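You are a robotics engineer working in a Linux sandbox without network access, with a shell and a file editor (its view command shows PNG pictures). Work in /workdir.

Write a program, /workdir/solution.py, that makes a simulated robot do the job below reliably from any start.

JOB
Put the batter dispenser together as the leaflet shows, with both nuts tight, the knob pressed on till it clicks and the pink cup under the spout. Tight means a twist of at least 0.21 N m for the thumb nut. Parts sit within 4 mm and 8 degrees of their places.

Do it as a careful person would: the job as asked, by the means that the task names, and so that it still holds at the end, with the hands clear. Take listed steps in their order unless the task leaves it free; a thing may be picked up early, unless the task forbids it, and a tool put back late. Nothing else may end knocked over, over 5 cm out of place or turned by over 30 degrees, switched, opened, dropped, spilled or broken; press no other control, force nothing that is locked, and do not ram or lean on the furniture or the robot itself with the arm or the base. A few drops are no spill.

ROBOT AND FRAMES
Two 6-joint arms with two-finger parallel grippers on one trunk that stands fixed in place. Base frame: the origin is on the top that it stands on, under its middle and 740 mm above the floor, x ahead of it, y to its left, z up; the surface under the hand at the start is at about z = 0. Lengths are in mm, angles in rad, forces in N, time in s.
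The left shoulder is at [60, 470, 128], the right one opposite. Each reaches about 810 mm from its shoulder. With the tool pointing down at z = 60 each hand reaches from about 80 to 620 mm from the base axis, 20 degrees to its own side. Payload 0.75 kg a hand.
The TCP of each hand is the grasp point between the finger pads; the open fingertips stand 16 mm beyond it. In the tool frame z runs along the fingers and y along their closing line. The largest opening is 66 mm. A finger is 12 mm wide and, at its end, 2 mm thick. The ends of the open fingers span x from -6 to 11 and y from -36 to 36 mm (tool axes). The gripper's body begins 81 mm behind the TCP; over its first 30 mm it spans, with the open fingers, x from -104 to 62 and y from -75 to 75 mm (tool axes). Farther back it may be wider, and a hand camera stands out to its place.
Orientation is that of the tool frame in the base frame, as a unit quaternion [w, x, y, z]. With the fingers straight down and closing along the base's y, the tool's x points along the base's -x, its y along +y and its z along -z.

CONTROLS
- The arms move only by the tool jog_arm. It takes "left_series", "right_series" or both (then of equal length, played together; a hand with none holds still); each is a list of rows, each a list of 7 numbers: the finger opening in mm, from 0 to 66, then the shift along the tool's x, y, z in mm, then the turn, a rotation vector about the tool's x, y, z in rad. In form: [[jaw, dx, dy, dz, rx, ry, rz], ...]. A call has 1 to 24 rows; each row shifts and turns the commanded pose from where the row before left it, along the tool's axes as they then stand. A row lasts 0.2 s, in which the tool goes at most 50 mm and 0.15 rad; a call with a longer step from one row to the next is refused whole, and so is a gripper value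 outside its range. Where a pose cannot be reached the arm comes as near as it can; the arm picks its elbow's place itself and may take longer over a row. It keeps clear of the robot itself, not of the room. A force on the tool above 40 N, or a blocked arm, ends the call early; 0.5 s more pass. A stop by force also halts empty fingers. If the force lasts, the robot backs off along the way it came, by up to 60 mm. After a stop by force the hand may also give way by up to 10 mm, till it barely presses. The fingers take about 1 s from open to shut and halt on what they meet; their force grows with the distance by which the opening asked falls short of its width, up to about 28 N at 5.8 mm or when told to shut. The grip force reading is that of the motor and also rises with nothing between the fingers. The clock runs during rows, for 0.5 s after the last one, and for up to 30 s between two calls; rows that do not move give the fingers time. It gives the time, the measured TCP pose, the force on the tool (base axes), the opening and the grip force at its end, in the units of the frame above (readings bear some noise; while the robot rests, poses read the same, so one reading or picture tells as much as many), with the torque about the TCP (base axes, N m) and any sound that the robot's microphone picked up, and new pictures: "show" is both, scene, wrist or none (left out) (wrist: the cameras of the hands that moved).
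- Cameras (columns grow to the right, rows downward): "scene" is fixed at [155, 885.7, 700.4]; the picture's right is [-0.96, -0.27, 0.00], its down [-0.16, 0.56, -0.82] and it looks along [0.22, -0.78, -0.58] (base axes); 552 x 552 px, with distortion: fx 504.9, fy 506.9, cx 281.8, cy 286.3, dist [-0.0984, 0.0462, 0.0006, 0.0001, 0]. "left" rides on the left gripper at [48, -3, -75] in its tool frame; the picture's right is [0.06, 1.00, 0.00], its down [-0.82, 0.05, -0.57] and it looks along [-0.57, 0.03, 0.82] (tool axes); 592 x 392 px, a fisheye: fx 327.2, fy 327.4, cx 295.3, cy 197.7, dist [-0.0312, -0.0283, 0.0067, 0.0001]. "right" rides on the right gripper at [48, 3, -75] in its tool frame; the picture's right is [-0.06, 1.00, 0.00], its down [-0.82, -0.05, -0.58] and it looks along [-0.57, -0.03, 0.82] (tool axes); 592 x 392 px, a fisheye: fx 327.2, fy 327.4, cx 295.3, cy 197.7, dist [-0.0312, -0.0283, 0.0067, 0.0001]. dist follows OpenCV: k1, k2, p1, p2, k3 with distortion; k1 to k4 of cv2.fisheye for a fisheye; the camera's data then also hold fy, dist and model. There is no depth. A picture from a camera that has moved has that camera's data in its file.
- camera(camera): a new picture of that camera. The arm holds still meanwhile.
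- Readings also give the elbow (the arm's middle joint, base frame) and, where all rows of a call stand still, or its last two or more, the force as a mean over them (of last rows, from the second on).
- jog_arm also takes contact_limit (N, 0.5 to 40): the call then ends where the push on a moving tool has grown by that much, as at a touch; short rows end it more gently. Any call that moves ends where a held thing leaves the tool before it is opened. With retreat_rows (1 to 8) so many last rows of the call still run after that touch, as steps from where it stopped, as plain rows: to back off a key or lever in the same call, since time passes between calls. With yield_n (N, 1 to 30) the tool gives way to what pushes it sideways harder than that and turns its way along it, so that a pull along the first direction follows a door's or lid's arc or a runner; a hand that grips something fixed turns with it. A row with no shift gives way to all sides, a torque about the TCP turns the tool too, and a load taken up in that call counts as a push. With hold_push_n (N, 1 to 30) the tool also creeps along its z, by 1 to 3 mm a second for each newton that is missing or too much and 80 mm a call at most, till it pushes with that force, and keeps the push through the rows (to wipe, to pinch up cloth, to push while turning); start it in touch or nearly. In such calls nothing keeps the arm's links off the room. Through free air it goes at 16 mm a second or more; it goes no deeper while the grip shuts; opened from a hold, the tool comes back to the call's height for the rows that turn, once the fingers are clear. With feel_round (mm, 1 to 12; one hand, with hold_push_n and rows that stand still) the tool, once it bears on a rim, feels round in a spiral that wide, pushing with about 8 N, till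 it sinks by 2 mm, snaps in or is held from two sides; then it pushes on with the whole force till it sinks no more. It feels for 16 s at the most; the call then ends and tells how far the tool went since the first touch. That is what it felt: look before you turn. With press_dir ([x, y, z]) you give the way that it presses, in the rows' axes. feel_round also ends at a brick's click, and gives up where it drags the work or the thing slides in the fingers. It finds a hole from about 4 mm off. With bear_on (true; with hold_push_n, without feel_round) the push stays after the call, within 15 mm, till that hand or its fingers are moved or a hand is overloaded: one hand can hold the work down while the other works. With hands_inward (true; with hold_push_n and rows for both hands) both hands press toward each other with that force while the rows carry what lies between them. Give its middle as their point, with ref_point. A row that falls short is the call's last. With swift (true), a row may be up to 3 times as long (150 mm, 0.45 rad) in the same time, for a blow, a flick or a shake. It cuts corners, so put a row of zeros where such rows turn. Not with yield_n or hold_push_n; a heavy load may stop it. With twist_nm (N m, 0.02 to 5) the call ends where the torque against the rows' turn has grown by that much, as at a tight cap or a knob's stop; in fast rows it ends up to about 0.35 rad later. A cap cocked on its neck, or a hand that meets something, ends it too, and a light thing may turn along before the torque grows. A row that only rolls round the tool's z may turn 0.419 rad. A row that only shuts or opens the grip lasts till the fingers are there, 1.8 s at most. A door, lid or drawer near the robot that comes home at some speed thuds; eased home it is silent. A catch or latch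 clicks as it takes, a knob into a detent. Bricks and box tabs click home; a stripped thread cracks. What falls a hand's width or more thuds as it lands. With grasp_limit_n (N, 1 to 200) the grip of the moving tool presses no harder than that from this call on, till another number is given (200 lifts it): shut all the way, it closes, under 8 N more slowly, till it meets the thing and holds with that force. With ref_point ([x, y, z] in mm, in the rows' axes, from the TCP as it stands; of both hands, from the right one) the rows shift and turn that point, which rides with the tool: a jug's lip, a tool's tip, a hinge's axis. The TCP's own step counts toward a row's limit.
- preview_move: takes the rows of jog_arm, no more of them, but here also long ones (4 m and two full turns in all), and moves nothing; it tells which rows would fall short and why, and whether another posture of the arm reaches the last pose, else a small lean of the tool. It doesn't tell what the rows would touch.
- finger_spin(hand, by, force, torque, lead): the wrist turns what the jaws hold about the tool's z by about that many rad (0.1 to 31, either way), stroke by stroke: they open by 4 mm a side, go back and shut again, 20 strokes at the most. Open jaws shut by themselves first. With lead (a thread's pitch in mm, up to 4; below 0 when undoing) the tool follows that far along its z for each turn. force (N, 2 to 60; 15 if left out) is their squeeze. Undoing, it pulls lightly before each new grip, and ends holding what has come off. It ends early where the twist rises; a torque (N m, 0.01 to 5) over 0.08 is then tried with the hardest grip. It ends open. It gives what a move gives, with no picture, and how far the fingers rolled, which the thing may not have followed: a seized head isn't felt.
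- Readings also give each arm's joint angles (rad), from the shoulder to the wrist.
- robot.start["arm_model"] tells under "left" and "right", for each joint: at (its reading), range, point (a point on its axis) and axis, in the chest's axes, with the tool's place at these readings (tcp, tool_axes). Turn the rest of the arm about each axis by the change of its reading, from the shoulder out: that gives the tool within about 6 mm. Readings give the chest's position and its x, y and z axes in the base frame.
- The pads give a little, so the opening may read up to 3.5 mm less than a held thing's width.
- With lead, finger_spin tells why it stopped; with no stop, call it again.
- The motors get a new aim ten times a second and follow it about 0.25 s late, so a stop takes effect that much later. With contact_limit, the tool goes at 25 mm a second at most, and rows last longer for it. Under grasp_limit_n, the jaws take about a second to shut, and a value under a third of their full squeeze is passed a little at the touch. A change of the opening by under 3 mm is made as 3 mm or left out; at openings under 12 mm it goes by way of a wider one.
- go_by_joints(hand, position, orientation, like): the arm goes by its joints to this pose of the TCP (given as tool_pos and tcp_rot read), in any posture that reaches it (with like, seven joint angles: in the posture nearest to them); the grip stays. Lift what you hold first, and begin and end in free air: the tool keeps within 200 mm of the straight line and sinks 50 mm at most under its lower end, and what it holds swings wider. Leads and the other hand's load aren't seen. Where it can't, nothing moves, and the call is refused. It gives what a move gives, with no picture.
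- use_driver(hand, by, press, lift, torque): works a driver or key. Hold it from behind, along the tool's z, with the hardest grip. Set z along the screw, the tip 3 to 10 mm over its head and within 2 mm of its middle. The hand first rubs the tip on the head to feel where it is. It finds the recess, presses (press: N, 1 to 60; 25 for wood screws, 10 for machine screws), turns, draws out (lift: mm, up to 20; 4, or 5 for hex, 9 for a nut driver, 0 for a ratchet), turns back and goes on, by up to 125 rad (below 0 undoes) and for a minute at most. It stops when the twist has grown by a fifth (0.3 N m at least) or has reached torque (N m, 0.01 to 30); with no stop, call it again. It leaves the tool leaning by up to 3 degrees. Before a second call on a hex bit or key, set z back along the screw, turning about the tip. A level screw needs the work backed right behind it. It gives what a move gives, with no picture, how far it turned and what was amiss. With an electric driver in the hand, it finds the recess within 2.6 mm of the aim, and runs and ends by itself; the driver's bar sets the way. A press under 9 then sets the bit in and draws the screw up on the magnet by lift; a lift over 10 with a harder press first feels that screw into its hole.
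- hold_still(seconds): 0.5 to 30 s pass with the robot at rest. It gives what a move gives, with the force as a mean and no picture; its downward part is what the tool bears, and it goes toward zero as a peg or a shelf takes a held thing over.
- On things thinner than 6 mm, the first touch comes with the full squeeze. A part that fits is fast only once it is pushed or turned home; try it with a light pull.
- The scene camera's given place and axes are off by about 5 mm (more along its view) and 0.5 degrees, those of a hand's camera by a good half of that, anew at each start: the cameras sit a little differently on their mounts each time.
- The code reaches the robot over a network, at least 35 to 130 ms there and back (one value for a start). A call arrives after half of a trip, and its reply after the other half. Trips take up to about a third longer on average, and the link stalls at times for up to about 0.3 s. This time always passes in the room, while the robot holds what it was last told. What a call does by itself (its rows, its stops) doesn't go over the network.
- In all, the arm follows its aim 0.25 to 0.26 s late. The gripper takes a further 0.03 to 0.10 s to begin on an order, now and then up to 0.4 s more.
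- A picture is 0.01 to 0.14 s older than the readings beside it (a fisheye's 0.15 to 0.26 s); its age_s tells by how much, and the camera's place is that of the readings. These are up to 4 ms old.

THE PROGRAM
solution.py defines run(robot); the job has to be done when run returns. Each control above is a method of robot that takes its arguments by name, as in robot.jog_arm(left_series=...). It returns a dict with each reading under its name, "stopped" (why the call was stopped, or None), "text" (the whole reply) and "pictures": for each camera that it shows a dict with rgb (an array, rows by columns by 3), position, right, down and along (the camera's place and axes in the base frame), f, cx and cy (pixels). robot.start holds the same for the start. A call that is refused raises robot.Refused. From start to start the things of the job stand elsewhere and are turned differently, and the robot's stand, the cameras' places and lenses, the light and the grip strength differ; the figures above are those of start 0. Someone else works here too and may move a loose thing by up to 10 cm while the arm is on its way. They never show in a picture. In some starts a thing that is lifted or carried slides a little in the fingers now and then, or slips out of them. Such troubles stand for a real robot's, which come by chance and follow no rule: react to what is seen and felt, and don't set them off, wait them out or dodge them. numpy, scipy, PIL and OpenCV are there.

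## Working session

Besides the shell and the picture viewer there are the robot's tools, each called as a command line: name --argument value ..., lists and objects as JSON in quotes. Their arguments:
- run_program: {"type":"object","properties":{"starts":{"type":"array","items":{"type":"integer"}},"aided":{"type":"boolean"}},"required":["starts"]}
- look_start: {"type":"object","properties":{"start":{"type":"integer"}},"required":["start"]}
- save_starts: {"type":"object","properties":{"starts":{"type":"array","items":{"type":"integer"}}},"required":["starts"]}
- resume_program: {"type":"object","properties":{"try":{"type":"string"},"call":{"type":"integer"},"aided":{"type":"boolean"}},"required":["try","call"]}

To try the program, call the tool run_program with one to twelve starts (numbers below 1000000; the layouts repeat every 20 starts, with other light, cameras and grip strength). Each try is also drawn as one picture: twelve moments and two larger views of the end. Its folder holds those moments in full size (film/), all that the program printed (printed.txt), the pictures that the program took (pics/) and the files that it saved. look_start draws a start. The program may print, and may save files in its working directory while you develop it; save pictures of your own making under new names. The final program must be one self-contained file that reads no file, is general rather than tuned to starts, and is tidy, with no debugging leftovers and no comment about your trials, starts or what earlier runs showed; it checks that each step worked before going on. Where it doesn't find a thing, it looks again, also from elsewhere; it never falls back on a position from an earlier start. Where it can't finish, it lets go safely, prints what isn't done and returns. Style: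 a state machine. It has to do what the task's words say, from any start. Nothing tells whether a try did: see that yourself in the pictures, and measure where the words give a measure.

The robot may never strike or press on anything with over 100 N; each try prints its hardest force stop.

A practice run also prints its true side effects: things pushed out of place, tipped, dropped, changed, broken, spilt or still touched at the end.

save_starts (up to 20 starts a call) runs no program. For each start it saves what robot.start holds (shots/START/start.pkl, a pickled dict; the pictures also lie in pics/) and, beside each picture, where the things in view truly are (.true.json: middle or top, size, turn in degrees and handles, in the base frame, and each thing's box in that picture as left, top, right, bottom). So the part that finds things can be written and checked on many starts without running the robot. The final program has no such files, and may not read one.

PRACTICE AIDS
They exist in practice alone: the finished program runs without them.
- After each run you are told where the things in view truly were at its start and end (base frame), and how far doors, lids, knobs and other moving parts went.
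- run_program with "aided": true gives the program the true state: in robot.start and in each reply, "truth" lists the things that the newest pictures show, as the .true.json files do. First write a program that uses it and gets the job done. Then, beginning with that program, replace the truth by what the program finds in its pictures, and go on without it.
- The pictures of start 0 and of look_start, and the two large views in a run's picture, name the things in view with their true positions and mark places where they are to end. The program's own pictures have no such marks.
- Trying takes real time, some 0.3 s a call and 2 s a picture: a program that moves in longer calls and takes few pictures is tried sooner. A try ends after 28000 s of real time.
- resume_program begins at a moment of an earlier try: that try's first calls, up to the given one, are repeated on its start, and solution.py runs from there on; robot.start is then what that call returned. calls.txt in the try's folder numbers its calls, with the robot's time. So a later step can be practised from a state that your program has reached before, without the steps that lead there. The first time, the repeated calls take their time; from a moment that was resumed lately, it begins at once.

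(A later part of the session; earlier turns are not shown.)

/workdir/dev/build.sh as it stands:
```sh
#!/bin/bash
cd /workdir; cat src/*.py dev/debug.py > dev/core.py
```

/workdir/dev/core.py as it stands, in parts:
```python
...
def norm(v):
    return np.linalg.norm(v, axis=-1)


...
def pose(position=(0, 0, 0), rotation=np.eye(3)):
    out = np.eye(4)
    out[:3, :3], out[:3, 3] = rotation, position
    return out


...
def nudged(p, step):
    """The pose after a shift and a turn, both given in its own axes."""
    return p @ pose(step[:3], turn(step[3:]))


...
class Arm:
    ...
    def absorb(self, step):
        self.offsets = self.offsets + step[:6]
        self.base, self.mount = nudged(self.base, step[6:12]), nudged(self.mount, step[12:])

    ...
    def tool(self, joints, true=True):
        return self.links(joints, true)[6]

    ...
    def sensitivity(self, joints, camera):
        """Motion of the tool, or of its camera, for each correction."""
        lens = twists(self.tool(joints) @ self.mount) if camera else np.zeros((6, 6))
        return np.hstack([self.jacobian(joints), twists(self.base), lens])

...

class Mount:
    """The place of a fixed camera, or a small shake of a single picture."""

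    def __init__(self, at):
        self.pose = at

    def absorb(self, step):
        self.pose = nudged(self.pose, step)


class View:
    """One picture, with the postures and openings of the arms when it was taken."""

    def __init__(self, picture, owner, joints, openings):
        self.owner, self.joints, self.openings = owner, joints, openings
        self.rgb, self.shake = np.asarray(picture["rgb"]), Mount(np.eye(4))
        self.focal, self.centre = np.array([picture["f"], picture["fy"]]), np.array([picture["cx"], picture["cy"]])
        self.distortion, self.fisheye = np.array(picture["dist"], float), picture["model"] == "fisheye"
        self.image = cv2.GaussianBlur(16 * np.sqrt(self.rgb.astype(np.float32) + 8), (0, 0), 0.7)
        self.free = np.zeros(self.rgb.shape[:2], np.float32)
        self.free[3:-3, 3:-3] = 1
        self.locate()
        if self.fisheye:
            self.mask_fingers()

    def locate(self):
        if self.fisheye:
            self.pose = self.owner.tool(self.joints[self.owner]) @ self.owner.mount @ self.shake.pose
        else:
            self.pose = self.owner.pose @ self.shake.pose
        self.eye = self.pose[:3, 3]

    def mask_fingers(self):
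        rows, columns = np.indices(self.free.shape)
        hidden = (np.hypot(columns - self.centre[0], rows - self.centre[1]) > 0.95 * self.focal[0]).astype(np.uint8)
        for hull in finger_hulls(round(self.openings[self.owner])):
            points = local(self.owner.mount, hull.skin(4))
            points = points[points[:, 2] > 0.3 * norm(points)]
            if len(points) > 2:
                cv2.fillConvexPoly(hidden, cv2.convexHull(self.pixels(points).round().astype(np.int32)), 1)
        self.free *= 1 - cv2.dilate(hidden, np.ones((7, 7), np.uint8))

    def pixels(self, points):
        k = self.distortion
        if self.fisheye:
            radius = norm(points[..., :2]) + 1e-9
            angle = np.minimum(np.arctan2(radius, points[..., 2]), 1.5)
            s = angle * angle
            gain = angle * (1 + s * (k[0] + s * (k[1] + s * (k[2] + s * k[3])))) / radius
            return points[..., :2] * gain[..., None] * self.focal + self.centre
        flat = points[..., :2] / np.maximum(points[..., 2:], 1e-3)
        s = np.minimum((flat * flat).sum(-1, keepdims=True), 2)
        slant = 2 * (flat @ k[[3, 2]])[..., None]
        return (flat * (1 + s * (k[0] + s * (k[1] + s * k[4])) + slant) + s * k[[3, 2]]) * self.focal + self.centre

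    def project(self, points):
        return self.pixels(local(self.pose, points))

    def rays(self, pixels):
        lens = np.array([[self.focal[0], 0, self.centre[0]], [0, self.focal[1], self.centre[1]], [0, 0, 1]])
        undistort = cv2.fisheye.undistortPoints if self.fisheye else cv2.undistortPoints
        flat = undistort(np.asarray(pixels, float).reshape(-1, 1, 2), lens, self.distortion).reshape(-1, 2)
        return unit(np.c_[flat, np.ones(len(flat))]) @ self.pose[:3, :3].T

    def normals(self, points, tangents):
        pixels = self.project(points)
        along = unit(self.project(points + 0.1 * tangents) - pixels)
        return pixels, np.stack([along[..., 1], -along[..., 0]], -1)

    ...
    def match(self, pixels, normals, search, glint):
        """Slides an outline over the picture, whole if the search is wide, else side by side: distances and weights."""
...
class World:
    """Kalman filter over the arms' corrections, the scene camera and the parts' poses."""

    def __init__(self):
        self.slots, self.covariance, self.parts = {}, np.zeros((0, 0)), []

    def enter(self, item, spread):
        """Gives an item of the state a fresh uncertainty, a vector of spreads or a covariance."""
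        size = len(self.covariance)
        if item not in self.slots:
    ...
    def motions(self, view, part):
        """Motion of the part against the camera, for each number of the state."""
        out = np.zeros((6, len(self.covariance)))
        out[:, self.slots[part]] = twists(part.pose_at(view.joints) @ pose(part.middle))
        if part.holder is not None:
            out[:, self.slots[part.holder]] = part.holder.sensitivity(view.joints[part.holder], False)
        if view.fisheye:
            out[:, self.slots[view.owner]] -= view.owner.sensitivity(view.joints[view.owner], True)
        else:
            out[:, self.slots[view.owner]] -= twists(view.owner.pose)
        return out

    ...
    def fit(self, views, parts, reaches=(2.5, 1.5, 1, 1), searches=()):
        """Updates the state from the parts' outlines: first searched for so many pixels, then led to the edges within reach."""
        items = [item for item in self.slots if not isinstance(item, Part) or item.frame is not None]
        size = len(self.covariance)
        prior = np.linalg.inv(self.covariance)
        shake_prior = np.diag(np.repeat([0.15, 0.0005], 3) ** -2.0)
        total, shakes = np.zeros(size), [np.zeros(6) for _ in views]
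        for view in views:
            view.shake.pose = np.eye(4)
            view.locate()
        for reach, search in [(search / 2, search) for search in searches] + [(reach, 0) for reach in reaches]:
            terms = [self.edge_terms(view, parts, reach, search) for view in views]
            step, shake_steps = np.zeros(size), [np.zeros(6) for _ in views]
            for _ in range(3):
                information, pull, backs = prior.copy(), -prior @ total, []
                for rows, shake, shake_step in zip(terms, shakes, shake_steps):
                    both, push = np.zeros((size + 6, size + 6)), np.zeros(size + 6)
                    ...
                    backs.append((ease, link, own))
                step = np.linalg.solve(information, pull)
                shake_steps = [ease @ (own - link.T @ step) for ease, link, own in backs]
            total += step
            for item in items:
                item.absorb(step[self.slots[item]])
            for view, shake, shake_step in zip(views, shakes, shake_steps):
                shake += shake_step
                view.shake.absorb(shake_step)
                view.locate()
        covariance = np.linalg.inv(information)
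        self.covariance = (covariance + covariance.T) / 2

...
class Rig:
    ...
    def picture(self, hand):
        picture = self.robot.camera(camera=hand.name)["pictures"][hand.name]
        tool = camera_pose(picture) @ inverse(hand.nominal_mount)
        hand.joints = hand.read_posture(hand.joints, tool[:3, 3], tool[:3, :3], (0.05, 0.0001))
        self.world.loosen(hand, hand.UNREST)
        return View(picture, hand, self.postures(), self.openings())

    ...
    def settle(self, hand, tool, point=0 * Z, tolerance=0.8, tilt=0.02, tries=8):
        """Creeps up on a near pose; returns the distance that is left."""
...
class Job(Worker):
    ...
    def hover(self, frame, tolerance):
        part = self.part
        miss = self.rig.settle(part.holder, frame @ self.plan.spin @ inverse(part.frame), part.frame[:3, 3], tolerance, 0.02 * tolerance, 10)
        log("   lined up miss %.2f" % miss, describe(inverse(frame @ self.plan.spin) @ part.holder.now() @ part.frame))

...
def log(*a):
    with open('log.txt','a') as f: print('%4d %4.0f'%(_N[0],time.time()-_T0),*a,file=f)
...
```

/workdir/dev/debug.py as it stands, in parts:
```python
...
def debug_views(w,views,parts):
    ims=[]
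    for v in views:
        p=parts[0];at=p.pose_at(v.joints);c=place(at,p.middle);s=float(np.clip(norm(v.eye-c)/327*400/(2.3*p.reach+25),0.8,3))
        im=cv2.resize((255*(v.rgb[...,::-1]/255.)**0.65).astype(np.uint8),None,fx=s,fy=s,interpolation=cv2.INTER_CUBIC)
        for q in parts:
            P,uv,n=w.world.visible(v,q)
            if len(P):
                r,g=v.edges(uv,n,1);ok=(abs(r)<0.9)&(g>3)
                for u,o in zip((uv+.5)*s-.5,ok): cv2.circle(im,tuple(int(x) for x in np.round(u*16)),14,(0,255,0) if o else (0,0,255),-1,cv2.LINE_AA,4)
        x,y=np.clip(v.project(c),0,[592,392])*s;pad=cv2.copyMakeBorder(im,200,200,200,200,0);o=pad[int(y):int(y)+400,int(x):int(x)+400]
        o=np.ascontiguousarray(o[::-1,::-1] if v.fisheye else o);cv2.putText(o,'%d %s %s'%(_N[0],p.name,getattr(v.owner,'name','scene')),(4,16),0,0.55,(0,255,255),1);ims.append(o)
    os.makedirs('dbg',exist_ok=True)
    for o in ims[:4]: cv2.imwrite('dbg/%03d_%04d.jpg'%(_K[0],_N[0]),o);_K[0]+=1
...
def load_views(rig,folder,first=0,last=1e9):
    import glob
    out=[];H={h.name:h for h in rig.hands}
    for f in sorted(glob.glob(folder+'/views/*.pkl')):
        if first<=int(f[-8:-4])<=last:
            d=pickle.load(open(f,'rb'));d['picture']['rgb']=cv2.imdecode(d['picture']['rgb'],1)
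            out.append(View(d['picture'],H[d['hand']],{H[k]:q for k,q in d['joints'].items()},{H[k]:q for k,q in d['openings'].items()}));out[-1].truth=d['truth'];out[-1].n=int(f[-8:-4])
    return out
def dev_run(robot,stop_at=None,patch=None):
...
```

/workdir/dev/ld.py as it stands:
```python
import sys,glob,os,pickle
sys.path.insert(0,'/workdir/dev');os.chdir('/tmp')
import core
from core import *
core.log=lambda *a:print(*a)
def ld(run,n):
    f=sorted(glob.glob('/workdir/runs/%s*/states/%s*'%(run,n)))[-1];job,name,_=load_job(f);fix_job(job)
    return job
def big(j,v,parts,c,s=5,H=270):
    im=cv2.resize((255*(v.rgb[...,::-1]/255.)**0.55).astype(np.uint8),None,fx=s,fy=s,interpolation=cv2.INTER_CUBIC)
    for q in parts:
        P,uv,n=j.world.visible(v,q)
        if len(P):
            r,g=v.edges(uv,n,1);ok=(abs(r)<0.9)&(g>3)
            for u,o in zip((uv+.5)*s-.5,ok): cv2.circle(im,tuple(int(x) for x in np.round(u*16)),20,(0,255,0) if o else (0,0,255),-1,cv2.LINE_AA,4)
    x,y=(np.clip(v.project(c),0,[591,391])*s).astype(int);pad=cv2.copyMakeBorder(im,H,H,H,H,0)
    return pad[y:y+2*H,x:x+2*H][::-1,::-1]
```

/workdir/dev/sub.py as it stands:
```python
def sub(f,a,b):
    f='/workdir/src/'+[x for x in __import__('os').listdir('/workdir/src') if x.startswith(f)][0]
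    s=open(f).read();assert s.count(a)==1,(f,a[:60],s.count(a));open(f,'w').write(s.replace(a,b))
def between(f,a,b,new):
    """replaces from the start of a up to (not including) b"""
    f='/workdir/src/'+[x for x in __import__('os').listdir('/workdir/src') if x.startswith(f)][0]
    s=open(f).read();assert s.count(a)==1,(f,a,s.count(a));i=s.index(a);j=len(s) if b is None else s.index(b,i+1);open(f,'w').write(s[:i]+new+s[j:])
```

```bash
cd /workdir; python3 - <<'E'
exec(open('/workdir/dev/sub.py').read())
between('50','class Mount:','class View:','')
sub('50','''"""One picture, with the postures and openings of the arms when it was taken."""''','''"""One picture of a hand's camera, with the postures and openings of the arms, and a small shake of its own."""''')
sub('50','self.rgb, self.shake = np.asarray(picture["rgb"]), Mount(np.eye(4))','self.rgb, self.distortion, self.shake = np.asarray(picture["rgb"]), np.array(picture["dist"], float), np.eye(4)')
sub('50','''        self.distortion, self.fisheye = np.array(picture["dist"], float), picture["model"] == "fisheye"
''','')
between('50','        if self.fisheye:\n            self.mask_fingers()','    def mask_fingers','''        self.mask_fingers()

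    def locate(self):
        self.pose = self.owner.tool(self.joints[self.owner]) @ self.owner.mount @ self.shake
        self.eye = self.pose[:3, 3]

''')
between('50','    def pixels(self, points):','    def project','''    def pixels(self, points):
        k, radius = self.distortion, norm(points[..., :2]) + 1e-9
        angle = np.minimum(np.arctan2(radius, points[..., 2]), 1.5)
        s = angle * angle
        gain = angle * (1 + s * (k[0] + s * (k[1] + s * (k[2] + s * k[3])))) / radius
        return points[..., :2] * gain[..., None] * self.focal + self.centre

''')
between('50','    def rays(self','    def normals','')
sub('60','''over the arms' corrections, the scene camera and the parts' poses.''','''over the arms' corrections and the parts' poses.''')
between('60','        if view.fisheye:','        return out','''        out[:, self.slots[view.owner]] -= view.owner.sensitivity(view.joints[view.owner], True)
''')
sub('60','view.shake.pose = np.eye(4)','view.shake = np.eye(4)')
sub('60','view.shake.absorb(shake_step)','view.shake = nudged(view.shake, shake_step)')
E
sed -i 's/o\[::-1,::-1\] if v.fisheye else o/o[::-1,::-1]/' dev/debug.py; grep -n "rays\|fisheye\|Mount" src/*.py
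cat > dev/final.py <<'E'
"""writes /workdir/final.py: src/*.py without the logging lines, and lists names that are unused or undefined"""
import glob,re,ast,builtins,collections
text=''.join(open(f).read() for f in sorted(glob.glob('/workdir/src/*.py')))
lines=[l for l in text.split('\n') if not re.match(r'\s*(log|debug_views|truth_line)\(',l)]
text='\n'.join(lines);text=re.sub(r'\n{4,}','\n\n\n',text).rstrip()+'\n'
tree=ast.parse(text);open('/workdir/final.py','w').write(text)
used=collections.Counter(re.findall(r'[A-Za-z_]\w*',text))
defs={n.name for n in ast.walk(tree) if isinstance(n,(ast.FunctionDef,ast.ClassDef))}|{n.id for n in ast.walk(tree) if isinstance(n,ast.Name) and isinstance(n.ctx,ast.Store)}|{n.attr for n in ast.walk(tree) if isinstance(n,ast.Attribute) and isinstance(n.ctx,ast.Store)}
args={n.arg for n in ast.walk(tree) if isinstance(n,ast.arg)};imps={(a.asname or a.name) for n in ast.walk(tree) if isinstance(n,(ast.Import,ast.ImportFrom)) for a in n.names}|{n.name for n in ast.walk(tree) if isinstance(n,ast.ExceptHandler)}
print('unused',[d for d in defs|args|imps if d and used[d]<2 and not d.startswith('__')])
print('undefined',{n.id for n in ast.walk(tree) if isinstance(n,ast.Name) and isinstance(n.ctx,ast.Load)}-defs-args-imps-set(dir(builtins)))
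for f in ast.walk(tree):
    if isinstance(f,ast.FunctionDef):
        st={n.id for n in ast.walk(f) if isinstance(n,ast.Name) and isinstance(n.ctx,ast.Store)}-{n.id for n in ast.walk(f) if isinstance(n,ast.Name) and isinstance(n.ctx,ast.Load)}-{'_'}
        if st: print('unused local',f.name,st)
print(len(lines),'lines; longest',max(map(len,lines)))
E
echo 'python3 dev/final.py' >> dev/build.sh; dev/build.sh; cd dev; OMP_NUM_THREADS=1 python3 fnd.py 36 | head -3; cd ..; OMP_NUM_THREADS=1 timeout 500 python3 dev/dry.py 0,11 | tail -5
```

```text
unused []
undefined set()
unused local hover {'miss'}
2388 lines; longest 151
36 board True 0.71 [ 0.1 -2. ] 1.7s
   stand err [-1.1  0.2  6. ] tilt 0/0 sup 0.83 9.7s
   leaflet err [ 48.8  -0.3 -37.5] tilt 30/0 sup 0.93 1.8s
0 0 40s ok relays ['second'] 
11 0 40s ok relays ['second'] 
```

```bash
cd /workdir; python3 - <<'E'
exec(open('/workdir/dev/sub.py').read())
sub('90','''        miss = self.rig.settle(part.holder''','''        self.rig.settle(part.holder''')
sub('90','''log("   lined up miss %.2f" % miss, describe''','''log("   lined up", describe''')
E
dev/build.sh; sed -i 's/>3)/>6)/' dev/stub.py; cp dev/stub.py solution.py; cat solution.py; df -h /workdir | tail -1; du -sh runs
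```

```text
unused []
undefined set()
2388 lines; longest 151
import sys;sys.path.insert(0,'/workdir/dev')
from core import *
def run(robot):
    dev_run(robot,lambda j,s:j.counts['troubles',len(j.mounted)]>6)
/dev/vda        252G  8.2G   73G  11% /
6.7G	runs
```

run_program --starts '[140,143,144,145,146,150,151,154]' --aided true

```text
start 140: the program ran to its end; ended at 1427 s after 795 calls; force stops 0; side effects: none; picture: runs/037_start140/film.png
truly, at the start (base frame, mm): dispenser stand middle [322.0, 4.0, 103.0], turned 93.0 degrees; small pink cup middle [471.0, -59.0, 27.0], turned 132.0 degrees; funnel yoke middle [351.0, 313.0, 28.0], turned 0.0 degrees; batter funnel middle [162.0, -200.0, 40.0], turned -90.0 degrees; valve rod middle [466.0, -157.0, 105.0], turned -90.0 degrees; valve spring middle [431.0, -118.0, 26.0], turned 123.0 degrees; funnel lid middle [264.0, -330.0, 27.0], turned -40.0 degrees; thumb nut middle [196.0, 155.0, 14.0], turned 111.0 degrees; thumb nut middle [440.0, 85.0, 21.0], turned 120.0 degrees; valve knob middle [424.0, 220.0, 25.0], turned -105.0 degrees; dispenser board middle [366.0, 28.0, 20.0], turned -90.0 degrees; dispenser leaflet middle [646.0, 340.0, 133.0], turned -89.0 degrees
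truly, at the end (base frame, mm): dispenser stand middle [321.0, 3.0, 103.0], turned 92.0 degrees; small pink cup middle [321.0, 4.0, 53.0], turned -169.0 degrees; funnel yoke middle [321.0, 3.0, 176.0], turned -88.0 degrees; batter funnel middle [322.0, 4.0, 151.0], turned 120.0 degrees; valve rod middle [322.0, 4.0, 177.0], turned -64.0 degrees; funnel lid middle [323.0, 3.0, 226.0], turned -146.0 degrees; thumb nut middle [325.0, -92.0, 188.0], turned 172.0 degrees; thumb nut middle [318.0, 98.0, 188.0], turned 8.0 degrees; valve knob middle [323.0, 3.0, 273.0], turned -148.0 degrees; steamer cloth middle [473.0, -535.0, 27.0], its own corners [[395.0, -482.0, 3.0], [362.0, -587.0, 2.0], [506.0, -606.0, 0.0], [500.0, -397.0, 47.0]], 25% lying open; dispenser leaflet middle [646.0, 340.0, 133.0], turned -89.0 degrees
Trouble in pick: a move was stopped: stopped in row 6 (left hand): the held thing left the tool; the commanded pose is now the measured one
Trouble in pick: the nut is not where it was
The dispenser is put together.

start 143: the program ran to its end; ended at 1359 s after 751 calls; force stops 0; side effects: none; picture: runs/037_start143/film.png
truly, at the start (base frame, mm): dispenser stand middle [381.0, 67.0, 103.0], turned -18.0 degrees; small pink cup middle [392.0, -125.0, 27.0], turned 101.0 degrees; funnel yoke middle [351.0, 313.0, 28.0], turned 0.0 degrees; batter funnel middle [508.0, -285.0, 80.0], turned -105.0 degrees; valve rod middle [466.0, -157.0, 105.0], turned -90.0 degrees; valve spring middle [325.0, -186.0, 26.0], turned -38.0 degrees; funnel lid middle [239.0, -280.0, 27.0], turned -175.0 degrees; thumb nut middle [196.0, 218.0, 14.0], turned 70.0 degrees; thumb nut middle [345.0, 202.0, 21.0], turned 46.0 degrees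; valve knob middle [468.0, 203.0, 25.0], turned -109.0 degrees; dispenser board middle [366.0, 28.0, 20.0], turned -90.0 degrees; dispenser leaflet middle [645.0, 324.0, 133.0], turned -89.0 degrees
truly, at the end (base frame, mm): dispenser stand middle [321.0, 21.0, 103.0], turned 62.0 degrees; small pink cup middle [320.0, 20.0, 53.0], turned 162.0 degrees; funnel yoke middle [321.0, 20.0, 176.0], turned -118.0 degrees; batter funnel middle [321.0, 21.0, 151.0], turned -51.0 degrees; valve rod middle [322.0, 21.0, 177.0], turned -74.0 degrees; funnel lid middle [322.0, 20.0, 226.0], turned 63.0 degrees; thumb nut middle [366.0, 105.0, 188.0], turned -21.0 degrees; thumb nut middle [276.0, -63.0, 188.0], turned -23.0 degrees; valve knob middle [323.0, 21.0, 273.0], turned -137.0 degrees; steamer cloth middle [472.0, -535.0, 27.0], its own corners [[395.0, -482.0, 3.0], [361.0, -587.0, 2.0], [506.0, -607.0, 0.0], [500.0, -397.0, 47.0]], 25% lying open; dispenser leaflet middle [645.0, 324.0, 133.0], turned -89.0 degrees
The dispenser is put together.

start 144: the program ran to its end; ended at 1596 s after 919 calls; force stops 0; side effects: none; picture: runs/037_start144/film.png
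truly, at the start (base frame, mm): dispenser stand middle [458.0, 41.0, 103.0], turned -92.0 degrees; small pink cup middle [333.0, -25.0, 27.0], turned -166.0 degrees; funnel yoke middle [350.0, 313.0, 28.0], turned 0.0 degrees; batter funnel middle [465.0, -296.0, 80.0], turned -17.0 degrees; valve rod middle [464.0, -158.0, 105.0], turned -90.0 degrees; valve spring middle [361.0, -211.0, 26.0], turned 32.0 degrees; funnel lid middle [198.0, -172.0, 26.0], turned -10.0 degrees; thumb nut middle [210.0, 215.0, 21.0], turned -122.0 degrees; thumb nut middle [375.0, 212.0, 21.0], turned -105.0 degrees; valve knob middle [318.0, 128.0, 25.0], turned 10.0 degrees; dispenser board middle [365.0, 27.0, 20.0], turned -90.0 degrees; dispenser leaflet middle [638.0, 328.0, 133.0], turned -90.0 degrees
truly, at the end (base frame, mm): dispenser stand middle [333.0, 1.0, 103.0], turned -84.0 degrees; small pink cup middle [333.0, 0.0, 53.0], turned -176.0 degrees; funnel yoke middle [333.0, 1.0, 176.0], turned -84.0 degrees; batter funnel middle [333.0, 2.0, 151.0], turned 16.0 degrees; valve rod middle [334.0, 2.0, 177.0], turned -71.0 degrees; funnel lid middle [334.0, 1.0, 226.0], turned 27.0 degrees; thumb nut middle [344.0, -93.0, 188.0], turned 174.0 degrees; thumb nut middle [323.0, 96.0, 188.0], turned -137.0 degrees; valve knob middle [335.0, 2.0, 273.0], turned -14.0 degrees; steamer cloth middle [472.0, -535.0, 27.0], its own corners [[395.0, -482.0, 3.0], [361.0, -587.0, 2.0], [506.0, -607.0, 0.0], [500.0, -397.0, 47.0]], 25% lying open; dispenser leaflet middle [638.0, 328.0, 133.0], turned -90.0 degrees
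Trouble in insert: the spring does not go on
The dispenser is put together.

start 145: the program ran to its end; ended at 1533 s after 839 calls; force stops 0; side effects: none; picture: runs/037_start145/film.png
truly, at the start (base frame, mm): dispenser stand middle [281.0, -22.0, 103.0], turned -90.0 degrees; small pink cup middle [125.0, -137.0, 22.0], turned 85.0 degrees; funnel yoke middle [301.0, 263.0, 28.0], turned 0.0 degrees; batter funnel middle [312.0, -357.0, 80.0], turned -180.0 degrees; valve rod middle [416.0, -207.0, 105.0], turned -90.0 degrees; valve spring middle [376.0, -137.0, 26.0], turned 73.0 degrees; funnel lid middle [150.0, -262.0, 26.0], turned 22.0 degrees; thumb nut middle [144.0, 69.0, 11.0], turned 102.0 degrees; thumb nut middle [413.0, 28.0, 21.0], turned -93.0 degrees; valve knob middle [456.0, 83.0, 25.0], turned 18.0 degrees; dispenser board middle [316.0, -22.0, 20.0], turned -90.0 degrees; dispenser leaflet middle [599.0, 275.0, 133.0], turned -90.0 degrees
truly, at the end (base frame, mm): dispenser stand middle [301.0, -36.0, 103.0], turned -99.0 degrees; small pink cup middle [301.0, -34.0, 53.0], turned -122.0 degrees; funnel yoke middle [301.0, -36.0, 176.0], turned -99.0 degrees; batter funnel middle [301.0, -35.0, 151.0], turned -135.0 degrees; valve rod middle [302.0, -35.0, 177.0], turned -59.0 degrees; funnel lid middle [302.0, -35.0, 226.0], turned -38.0 degrees; thumb nut middle [287.0, -129.0, 188.0], turned -6.0 degrees; thumb nut middle [316.0, 58.0, 188.0], turned -170.0 degrees; valve knob middle [303.0, -35.0, 273.0], turned -9.0 degrees; steamer cloth middle [422.0, -585.0, 27.0], its own corners [[345.0, -532.0, 3.0], [311.0, -637.0, 2.0], [456.0, -657.0, 0.0], [450.0, -447.0, 47.0]], 25% lying open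; dispenser leaflet middle [599.0, 275.0, 133.0], turned -90.0 degrees
Trouble in tighten: a turn was stopped: stopped in row 3 (right hand): the held thing left the tool; the commanded pose is now the measured one
Trouble in approach: a move was stopped: stopped in row 15 (right hand): the held thing left the tool; the commanded pose is now the measured one
The dispenser is put together.

start 146: the program ran to its end; ended at 1542 s after 866 calls; force stops 0; side effects: none; picture: runs/037_start146/film.png
truly, at the start (base frame, mm): dispenser stand middle [319.0, 50.0, 103.0], turned 12.0 degrees; small pink cup middle [303.0, -168.0, 27.0], turned 78.0 degrees; funnel yoke middle [351.0, 313.0, 28.0], turned 0.0 degrees; batter funnel middle [431.0, -323.0, 80.0], turned 96.0 degrees; valve rod middle [466.0, -157.0, 105.0], turned -90.0 degrees; valve spring middle [232.0, -98.0, 26.0], turned 164.0 degrees; funnel lid middle [220.0, -314.0, 27.0], turned 121.0 degrees; thumb nut middle [164.0, 225.0, 9.0], turned 115.0 degrees; thumb nut middle [435.0, 213.0, 21.0], turned 11.0 degrees; valve knob middle [509.0, 201.0, 25.0], turned 93.0 degrees; dispenser board middle [366.0, 28.0, 20.0], turned -90.0 degrees; dispenser leaflet middle [638.0, 328.0, 133.0], turned -90.0 degrees
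truly, at the end (base frame, mm): dispenser stand middle [364.0, 14.0, 103.0], turned 89.0 degrees; small pink cup middle [363.0, 14.0, 53.0], turned 91.0 degrees; funnel yoke middle [364.0, 14.0, 176.0], turned -91.0 degrees; batter funnel middle [364.0, 15.0, 151.0], turned 122.0 degrees; valve rod middle [364.0, 14.0, 177.0], turned -65.0 degrees; funnel lid middle [364.0, 14.0, 226.0], turned -103.0 degrees; thumb nut middle [363.0, -81.0, 188.0], turned -165.0 degrees; thumb nut middle [366.0, 109.0, 188.0], turned -43.0 degrees; valve knob middle [364.0, 13.0, 273.0], turned 63.0 degrees; steamer cloth middle [472.0, -535.0, 27.0], its own corners [[395.0, -482.0, 3.0], [361.0, -587.0, 2.0], [506.0, -607.0, 0.0], [500.0, -397.0, 47.0]], 25% lying open; dispenser leaflet middle [638.0, 328.0, 133.0], turned -90.0 degrees
Trouble in insert: the yoke does not go on
The dispenser is put together.

start 150: the program ran to its end; ended at 978 s after 516 calls; force stops 1, the hardest at 42 N; side effects: yoke nut is still touched; yoke nut is still touched; picture: runs/037_start150/film.png
truly, at the start (base frame, mm): dispenser stand middle [241.0, 48.0, 103.0], turned -96.0 degrees; small pink cup middle [406.0, -175.0, 27.0], turned 171.0 degrees; funnel yoke middle [351.0, 313.0, 28.0], turned 0.0 degrees; batter funnel middle [589.0, 4.0, 36.0], turned -98.0 degrees; valve rod middle [466.0, -157.0, 105.0], turned -90.0 degrees; valve spring middle [346.0, 50.0, 26.0], turned -52.0 degrees; funnel lid middle [473.0, -318.0, 27.0], turned -75.0 degrees; thumb nut middle [197.0, 216.0, 14.0], turned 69.0 degrees; thumb nut middle [404.0, 126.0, 21.0], turned 124.0 degrees; valve knob middle [459.0, 196.0, 25.0], turned -115.0 degrees; dispenser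 board middle [366.0, 28.0, 20.0], turned -90.0 degrees; dispenser leaflet middle [642.0, 323.0, 133.0], turned -90.0 degrees
truly, at the end (base frame, mm): dispenser stand middle [246.0, 49.0, 103.0], turned -99.0 degrees; small pink cup middle [247.0, 50.0, 53.0], turned 148.0 degrees; funnel yoke middle [247.0, 49.0, 176.0], turned -99.0 degrees; batter funnel middle [589.0, 4.0, 35.0], turned -99.0 degrees; valve rod middle [466.0, -157.0, 105.0], turned -90.0 degrees; valve spring middle [346.0, 50.0, 26.0], turned -52.0 degrees; funnel lid middle [473.0, -319.0, 27.0], turned -75.0 degrees; thumb nut middle [261.0, 143.0, 188.0], turned -30.0 degrees; thumb nut middle [261.0, 142.0, 206.0], turned 112.0 degrees; valve knob middle [459.0, 196.0, 25.0], turned -115.0 degrees; dispenser board middle [366.0, 28.0, 20.0], turned -90.0 degrees; dispenser leaflet middle [642.0, 323.0, 133.0], turned -90.0 degrees
Trouble in tighten: a turn was stopped: stopped in row 3 (left hand): the held thing left the tool; the commanded pose is now the measured one
Trouble in insert: the nut does not go on
Trouble in insert: the nut does not go on
Trouble in insert: the nut does not go on
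Trouble in insert: the nut does not go on
Trouble in insert: the nut does not go on
Trouble in approach: a move was stopped: stopped in row 3 (left hand): the force on the tool passed its limit at 42 N (the readings are from after the stop); the commanded pose is now the measured one

start 151: the program ran to its end; ended at 899 s after 480 calls; force stops 1, the hardest at 45 N; side effects: yoke nut is still touched; picture: runs/037_start151/film.png
truly, at the start (base frame, mm): dispenser stand middle [283.0, -18.0, 103.0], turned -102.0 degrees; small pink cup middle [210.0, -192.0, 27.0], turned 66.0 degrees; funnel yoke middle [351.0, 313.0, 28.0], turned 0.0 degrees; batter funnel middle [417.0, -310.0, 80.0], turned -23.0 degrees; valve rod middle [466.0, -157.0, 105.0], turned -90.0 degrees; valve spring middle [541.0, 25.0, 7.0], turned -91.0 degrees; funnel lid middle [215.0, -322.0, 27.0], turned -14.0 degrees; thumb nut middle [179.0, 180.0, 9.0], turned -87.0 degrees; thumb nut middle [443.0, 93.0, 21.0], turned 144.0 degrees; valve knob middle [301.0, 208.0, 25.0], turned 145.0 degrees; dispenser board middle [366.0, 28.0, 20.0], turned -90.0 degrees
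truly, at the end (base frame, mm): dispenser stand middle [290.0, -18.0, 103.0], turned -105.0 degrees; small pink cup middle [289.0, -18.0, 53.0], turned 17.0 degrees; funnel yoke middle [290.0, -18.0, 176.0], turned -105.0 degrees; batter funnel middle [417.0, -310.0, 80.0], turned -23.0 degrees; valve rod middle [466.0, -157.0, 105.0], turned -90.0 degrees; valve spring middle [541.0, 25.0, 7.0], turned -91.0 degrees; funnel lid middle [215.0, -322.0, 27.0], turned -14.0 degrees; thumb nut middle [317.0, 72.0, 205.0], turned -120.0 degrees; thumb nut middle [315.0, 74.0, 188.0], turned 94.0 degrees; valve knob middle [301.0, 208.0, 25.0], turned 145.0 degrees; dispenser board middle [366.0, 28.0, 20.0], turned -90.0 degrees; dispenser leaflet middle [643.0, 325.0, 133.0], turned -91.0 degrees
Trouble in stroke: a turn was stopped: stopped in row 4 (left hand): the held thing left the tool; the commanded pose is now the measured one
Trouble in insert: the nut does not go on
Trouble in insert: the nut does not go on
Trouble in insert: the nut does not go on
Trouble in insert: the nut does not go on
Trouble in put_down: a move was stopped: stopped in row 1 (left hand): the force on the tool passed its limit at 45 N (the readings are from after the stop); the commanded pose is now the measured one
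Trouble in insert: the nut does not go on

start 154: the program ran to its end; ended at 1437 s after 755 calls; force stops 0; side effects: none; picture: runs/037_start154/film.png
truly, at the start (base frame, mm): dispenser stand middle [281.0, -22.0, 103.0], turned -90.0 degrees; small pink cup middle [408.0, -90.0, 27.0], turned -168.0 degrees; funnel yoke middle [301.0, 263.0, 28.0], turned 0.0 degrees; batter funnel middle [450.0, -338.0, 80.0], turned -39.0 degrees; valve rod middle [416.0, -207.0, 105.0], turned -90.0 degrees; valve spring middle [411.0, 16.0, 26.0], turned 103.0 degrees; funnel lid middle [229.0, -250.0, 27.0], turned 28.0 degrees; thumb nut middle [119.0, 159.0, 9.0], turned 144.0 degrees; thumb nut middle [396.0, 153.0, 21.0], turned 5.0 degrees; valve knob middle [349.0, 146.0, 25.0], turned -170.0 degrees; dispenser board middle [316.0, -22.0, 20.0], turned -90.0 degrees; dispenser leaflet middle [594.0, 285.0, 133.0], turned -89.0 degrees
truly, at the end (base frame, mm): dispenser stand middle [282.0, -22.0, 103.0], turned -90.0 degrees; small pink cup middle [282.0, -23.0, 53.0], turned -152.0 degrees; funnel yoke middle [282.0, -22.0, 176.0], turned -90.0 degrees; batter funnel middle [282.0, -22.0, 151.0], turned 30.0 degrees; valve rod middle [283.0, -22.0, 177.0], turned -64.0 degrees; valve spring middle [415.0, 22.0, 19.0], turned -179.0 degrees; funnel lid middle [229.0, -250.0, 27.0], turned 28.0 degrees; thumb nut middle [281.0, -117.0, 188.0], turned 104.0 degrees; thumb nut middle [282.0, 73.0, 188.0], turned -48.0 degrees; valve knob middle [349.0, 146.0, 25.0], turned -170.0 degrees; dispenser board middle [316.0, -22.0, 20.0], turned -90.0 degrees; dispenser leaflet middle [594.0, 285.0, 133.0], turned -89.0 degrees
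Trouble in insert: the spring does not go on
Trouble in choose_grasp: there is no way to take the spring
Trouble in choose_grasp: there is no way to take the spring
Trouble in choose_grasp: there is no way to take the spring
Trouble in choose_grasp: there is no way to take the spring
Trouble in choose_grasp: there is no way to take the spring
Trouble in choose_grasp: there is no way to take the spring
```

```bash
cd /workdir; for s in 150 151 145; do echo == $s; n=$(grep -n "TROUBLE" runs/037_start$s/log.txt | head -1 | cut -d: -f1); sed -n "$((n-8)),$((n+32))p" runs/037_start$s/log.txt | grep -v bonus | cut -c1-190 | head -28; done
```

```text
== 150
 254  464    nut [-0.1  0.1 -0.2] [-0.  0.  0.] deg hand [-0.2  0.1  0.5] [-0.1 -0.1 -0. ] deg stand [248.4  51.   12. ]
 256  466 STATE stroke the first nut tight
 257  468    stroke 1.0 twist 0.05 height -0.2 [ 1.3 -1.2  0.1]
 258  470    stroke 1.0 twist 0.10 height -0.4 [-1.4  0.  -0.1]
 259  471    stroke 1.0 twist 0.11 height -0.6 [-0.9  5.5 -1. ]
 260  473    stroke 1.0 twist 0.07 height -0.8 [1.6 1.8 0.4]
 260  473 STATE tighten the first nut tight
 267  481   <jog_arm> stopped in row 3 (left hand): the held thing left the tool; the commanded pose is now the measured one stopped in row 3 (left hand): the held thing left the tool; the c
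 267  481 TROUBLE a turn was stopped: stopped in row 3 (left hand): the held thing left the tool; the commanded pose is now the measured one
 267  481 STATE recover the first nut tight
 269  484 STATE survey the first nut tight
 296  509    board [371.4  31.   -0.1] [ 0.  -0.   0.5] deg (np.float64(0.8164902149502727), 3117)
 296  511    follow stand 5 0.82 2001 [84. 68. 97. 94. 92. 73. 83. 77. 74. 75. 89. 91. 55. 77. 45.  0. 81. 65. 58.  0.  0. 75. 68. 76. 94. 95. 93. 91. 99. 92. 90. 93. 97.  0. 91. 98. 85. 81.
 304  529 STATE next_step the first nut tight
 308  535 STATE assess the first nut tight
 308  535 STATE choose_grasp the first nut tight
 308  536 plan left 0.22 pitch 0 None
 308  536 STATE pick the first nut tight
 310  538    follow nut 5 0.59 144 [59.]
 310  538    follow nut 24 0.6 144 [60.]
 315  541    follow nut 5 0.65 166 [65.]
 315  541    follow nut 24 0.61 166 [61.]
 321  545    grip opening 30.7
 323  546    follow nut 5 0.65 132 [65.]
 323  546    follow nut 24 0.68 133 [68.]
 323  546    in hand [-1.4  0.2 19.7] [ -68.9 -166.1    0.3] deg
 323  546 STATE approach the first nut tight
 327  553    follow nut 5 0.5 201 [60. 31. 84. 56. 92. 79.]
== 151
 227  434 STATE regrip the first nut tight
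 232  439    follow stand 5 0.94 304 [93. 98. 97. 97. 66. 65.]
 232  439    nut [-0.1  0.  -0.2] [ 0. -0. -0.] deg hand [ 0.1  0.1 -3.7] [ 0.  -0.5 -0. ] deg stand [284.5 -16.9  12.1]
 237  443 STATE stroke the first nut tight
 238  445    stroke 1.0 twist 0.02 height -0.2 [-2.7  2.7  0.5]
 239  447    stroke 1.0 twist 0.08 height -0.4 [0.9 0.4 1.4]
 240  448    stroke 1.0 twist 0.12 height -0.6 [1.6 4.5 0.5]
 241  449   <jog_arm> stopped in row 4 (left hand): the held thing left the tool; the commanded pose is now the measured one stopped in row 4 (left hand): the held thing left the tool; the c
 241  449 TROUBLE a turn was stopped: stopped in row 4 (left hand): the held thing left the tool; the commanded pose is now the measured one
 241  449 STATE recover the first nut tight
 243  451 STATE survey the first nut tight
 270  474    board [365.5  28.6  -0.1] [0.  0.  0.3] deg (np.float64(0.8227288193263015), 2939)
 270  477    follow stand 5 0.87 2522 [ 78.  84.  94.  82.  87.  88.  90.  83.  94.  81.  95.  85.  63.  68.   0.  81.   0.  64.  72.  70.  48. 100.  64.  63.  92.  98.  96.  81.   0.  94.  
  82.  90.  91.  81.  74.  86.  79.  81.  82.]
 274  487 STATE next_step the first nut tight
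 280  496 STATE assess the first nut tight
 280  496 STATE choose_grasp the first nut tight
 280  496 plan left 0.29 pitch 0 None
 280  496 STATE pick the first nut tight
 284  501    follow nut 5 0.56 147 [56.]
 284  501    follow nut 24 0.61 147 [61.]
 288  503    follow nut 5 0.6 168 [60.]
 288  503    follow nut 24 0.6 168 [60.]
 295  506    grip opening 30.0
 297  508    follow nut 5 0.7 127 [70.]
 297  508    follow nut 24 0.71 126 [71.]
 297  508    in hand [-1.2  0.1 19.3] [ -47.  -173.6    0. ] deg
 297  508 STATE approach the first nut tight
== 145
 431  685    nut [-0.1  0.1 -0.1] [ 0.  0. -0.] deg hand [ 1.  -0.9 -2.2] [-0.5 -0.4 -0. ] deg stand [282.4 -20.9  12.1]
 439  694 STATE stroke the second nut tight
 440  698    stroke 1.0 twist 0.05 height -0.2 [-0.4 -3.8  0.6]
 441  700    stroke 1.0 twist 0.08 height -0.4 [ 0.3 -4.9  3.8]
 442  704    stroke 1.0 twist 0.12 height -0.6 [3.  1.9 2.2]
 443  706    stroke 1.0 twist 0.06 height -0.8 [-0.1  1.5  0.3]
 443  706 STATE tighten the second nut tight
 466  758   <jog_arm> stopped in row 3 (right hand): the held thing left the tool; the commanded pose is now the measured one stopped in row 3 (right hand): the held thing left the tool; the
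 466  758 TROUBLE a turn was stopped: stopped in row 3 (right hand): the held thing left the tool; the commanded pose is now the measured one
 466  758 STATE recover the second nut tight
 468  762 STATE survey the second nut tight
 495  800    board [316.6 -20.8  -0.1] [ 0.   0.  -0.3] deg (np.float64(0.8317162930746069), 2989)
 495  803    follow stand 5 0.23 2351 [29. 16. 21. 14. 19. 36. 29. 17. 27. 18. 22. 27. 15. 34.  0. 21.  0. 27. 13. 18.  6.  9. 28. 28. 38. 15. 15. 39. 17. 32. 28. 23. 17. 28. 21. 30. 13. 15.
 89. 85. 97. 99. 80. 89. 87. 63. 85. 87. 85.]
 495  806    follow stand 24 0.43 2484 [ 47.  25.  42.  36.  43.  51.  46.  42.  30.  54.  62.  41.  47.  67.   0.  74.   0.  32.  66.  70.  58.  51.  80.  70.  61.  65.  53.  23.   0.  69. 
  32.   0.  40.   0.  32.  33.   0.   0.  50.  88.  89.  85. 100.  99.  75.  94.  88.  66.  86.  87.  88.]
 505  843 STATE next_step the second nut tight
 505  843 STATE search_guide the second nut tight
```

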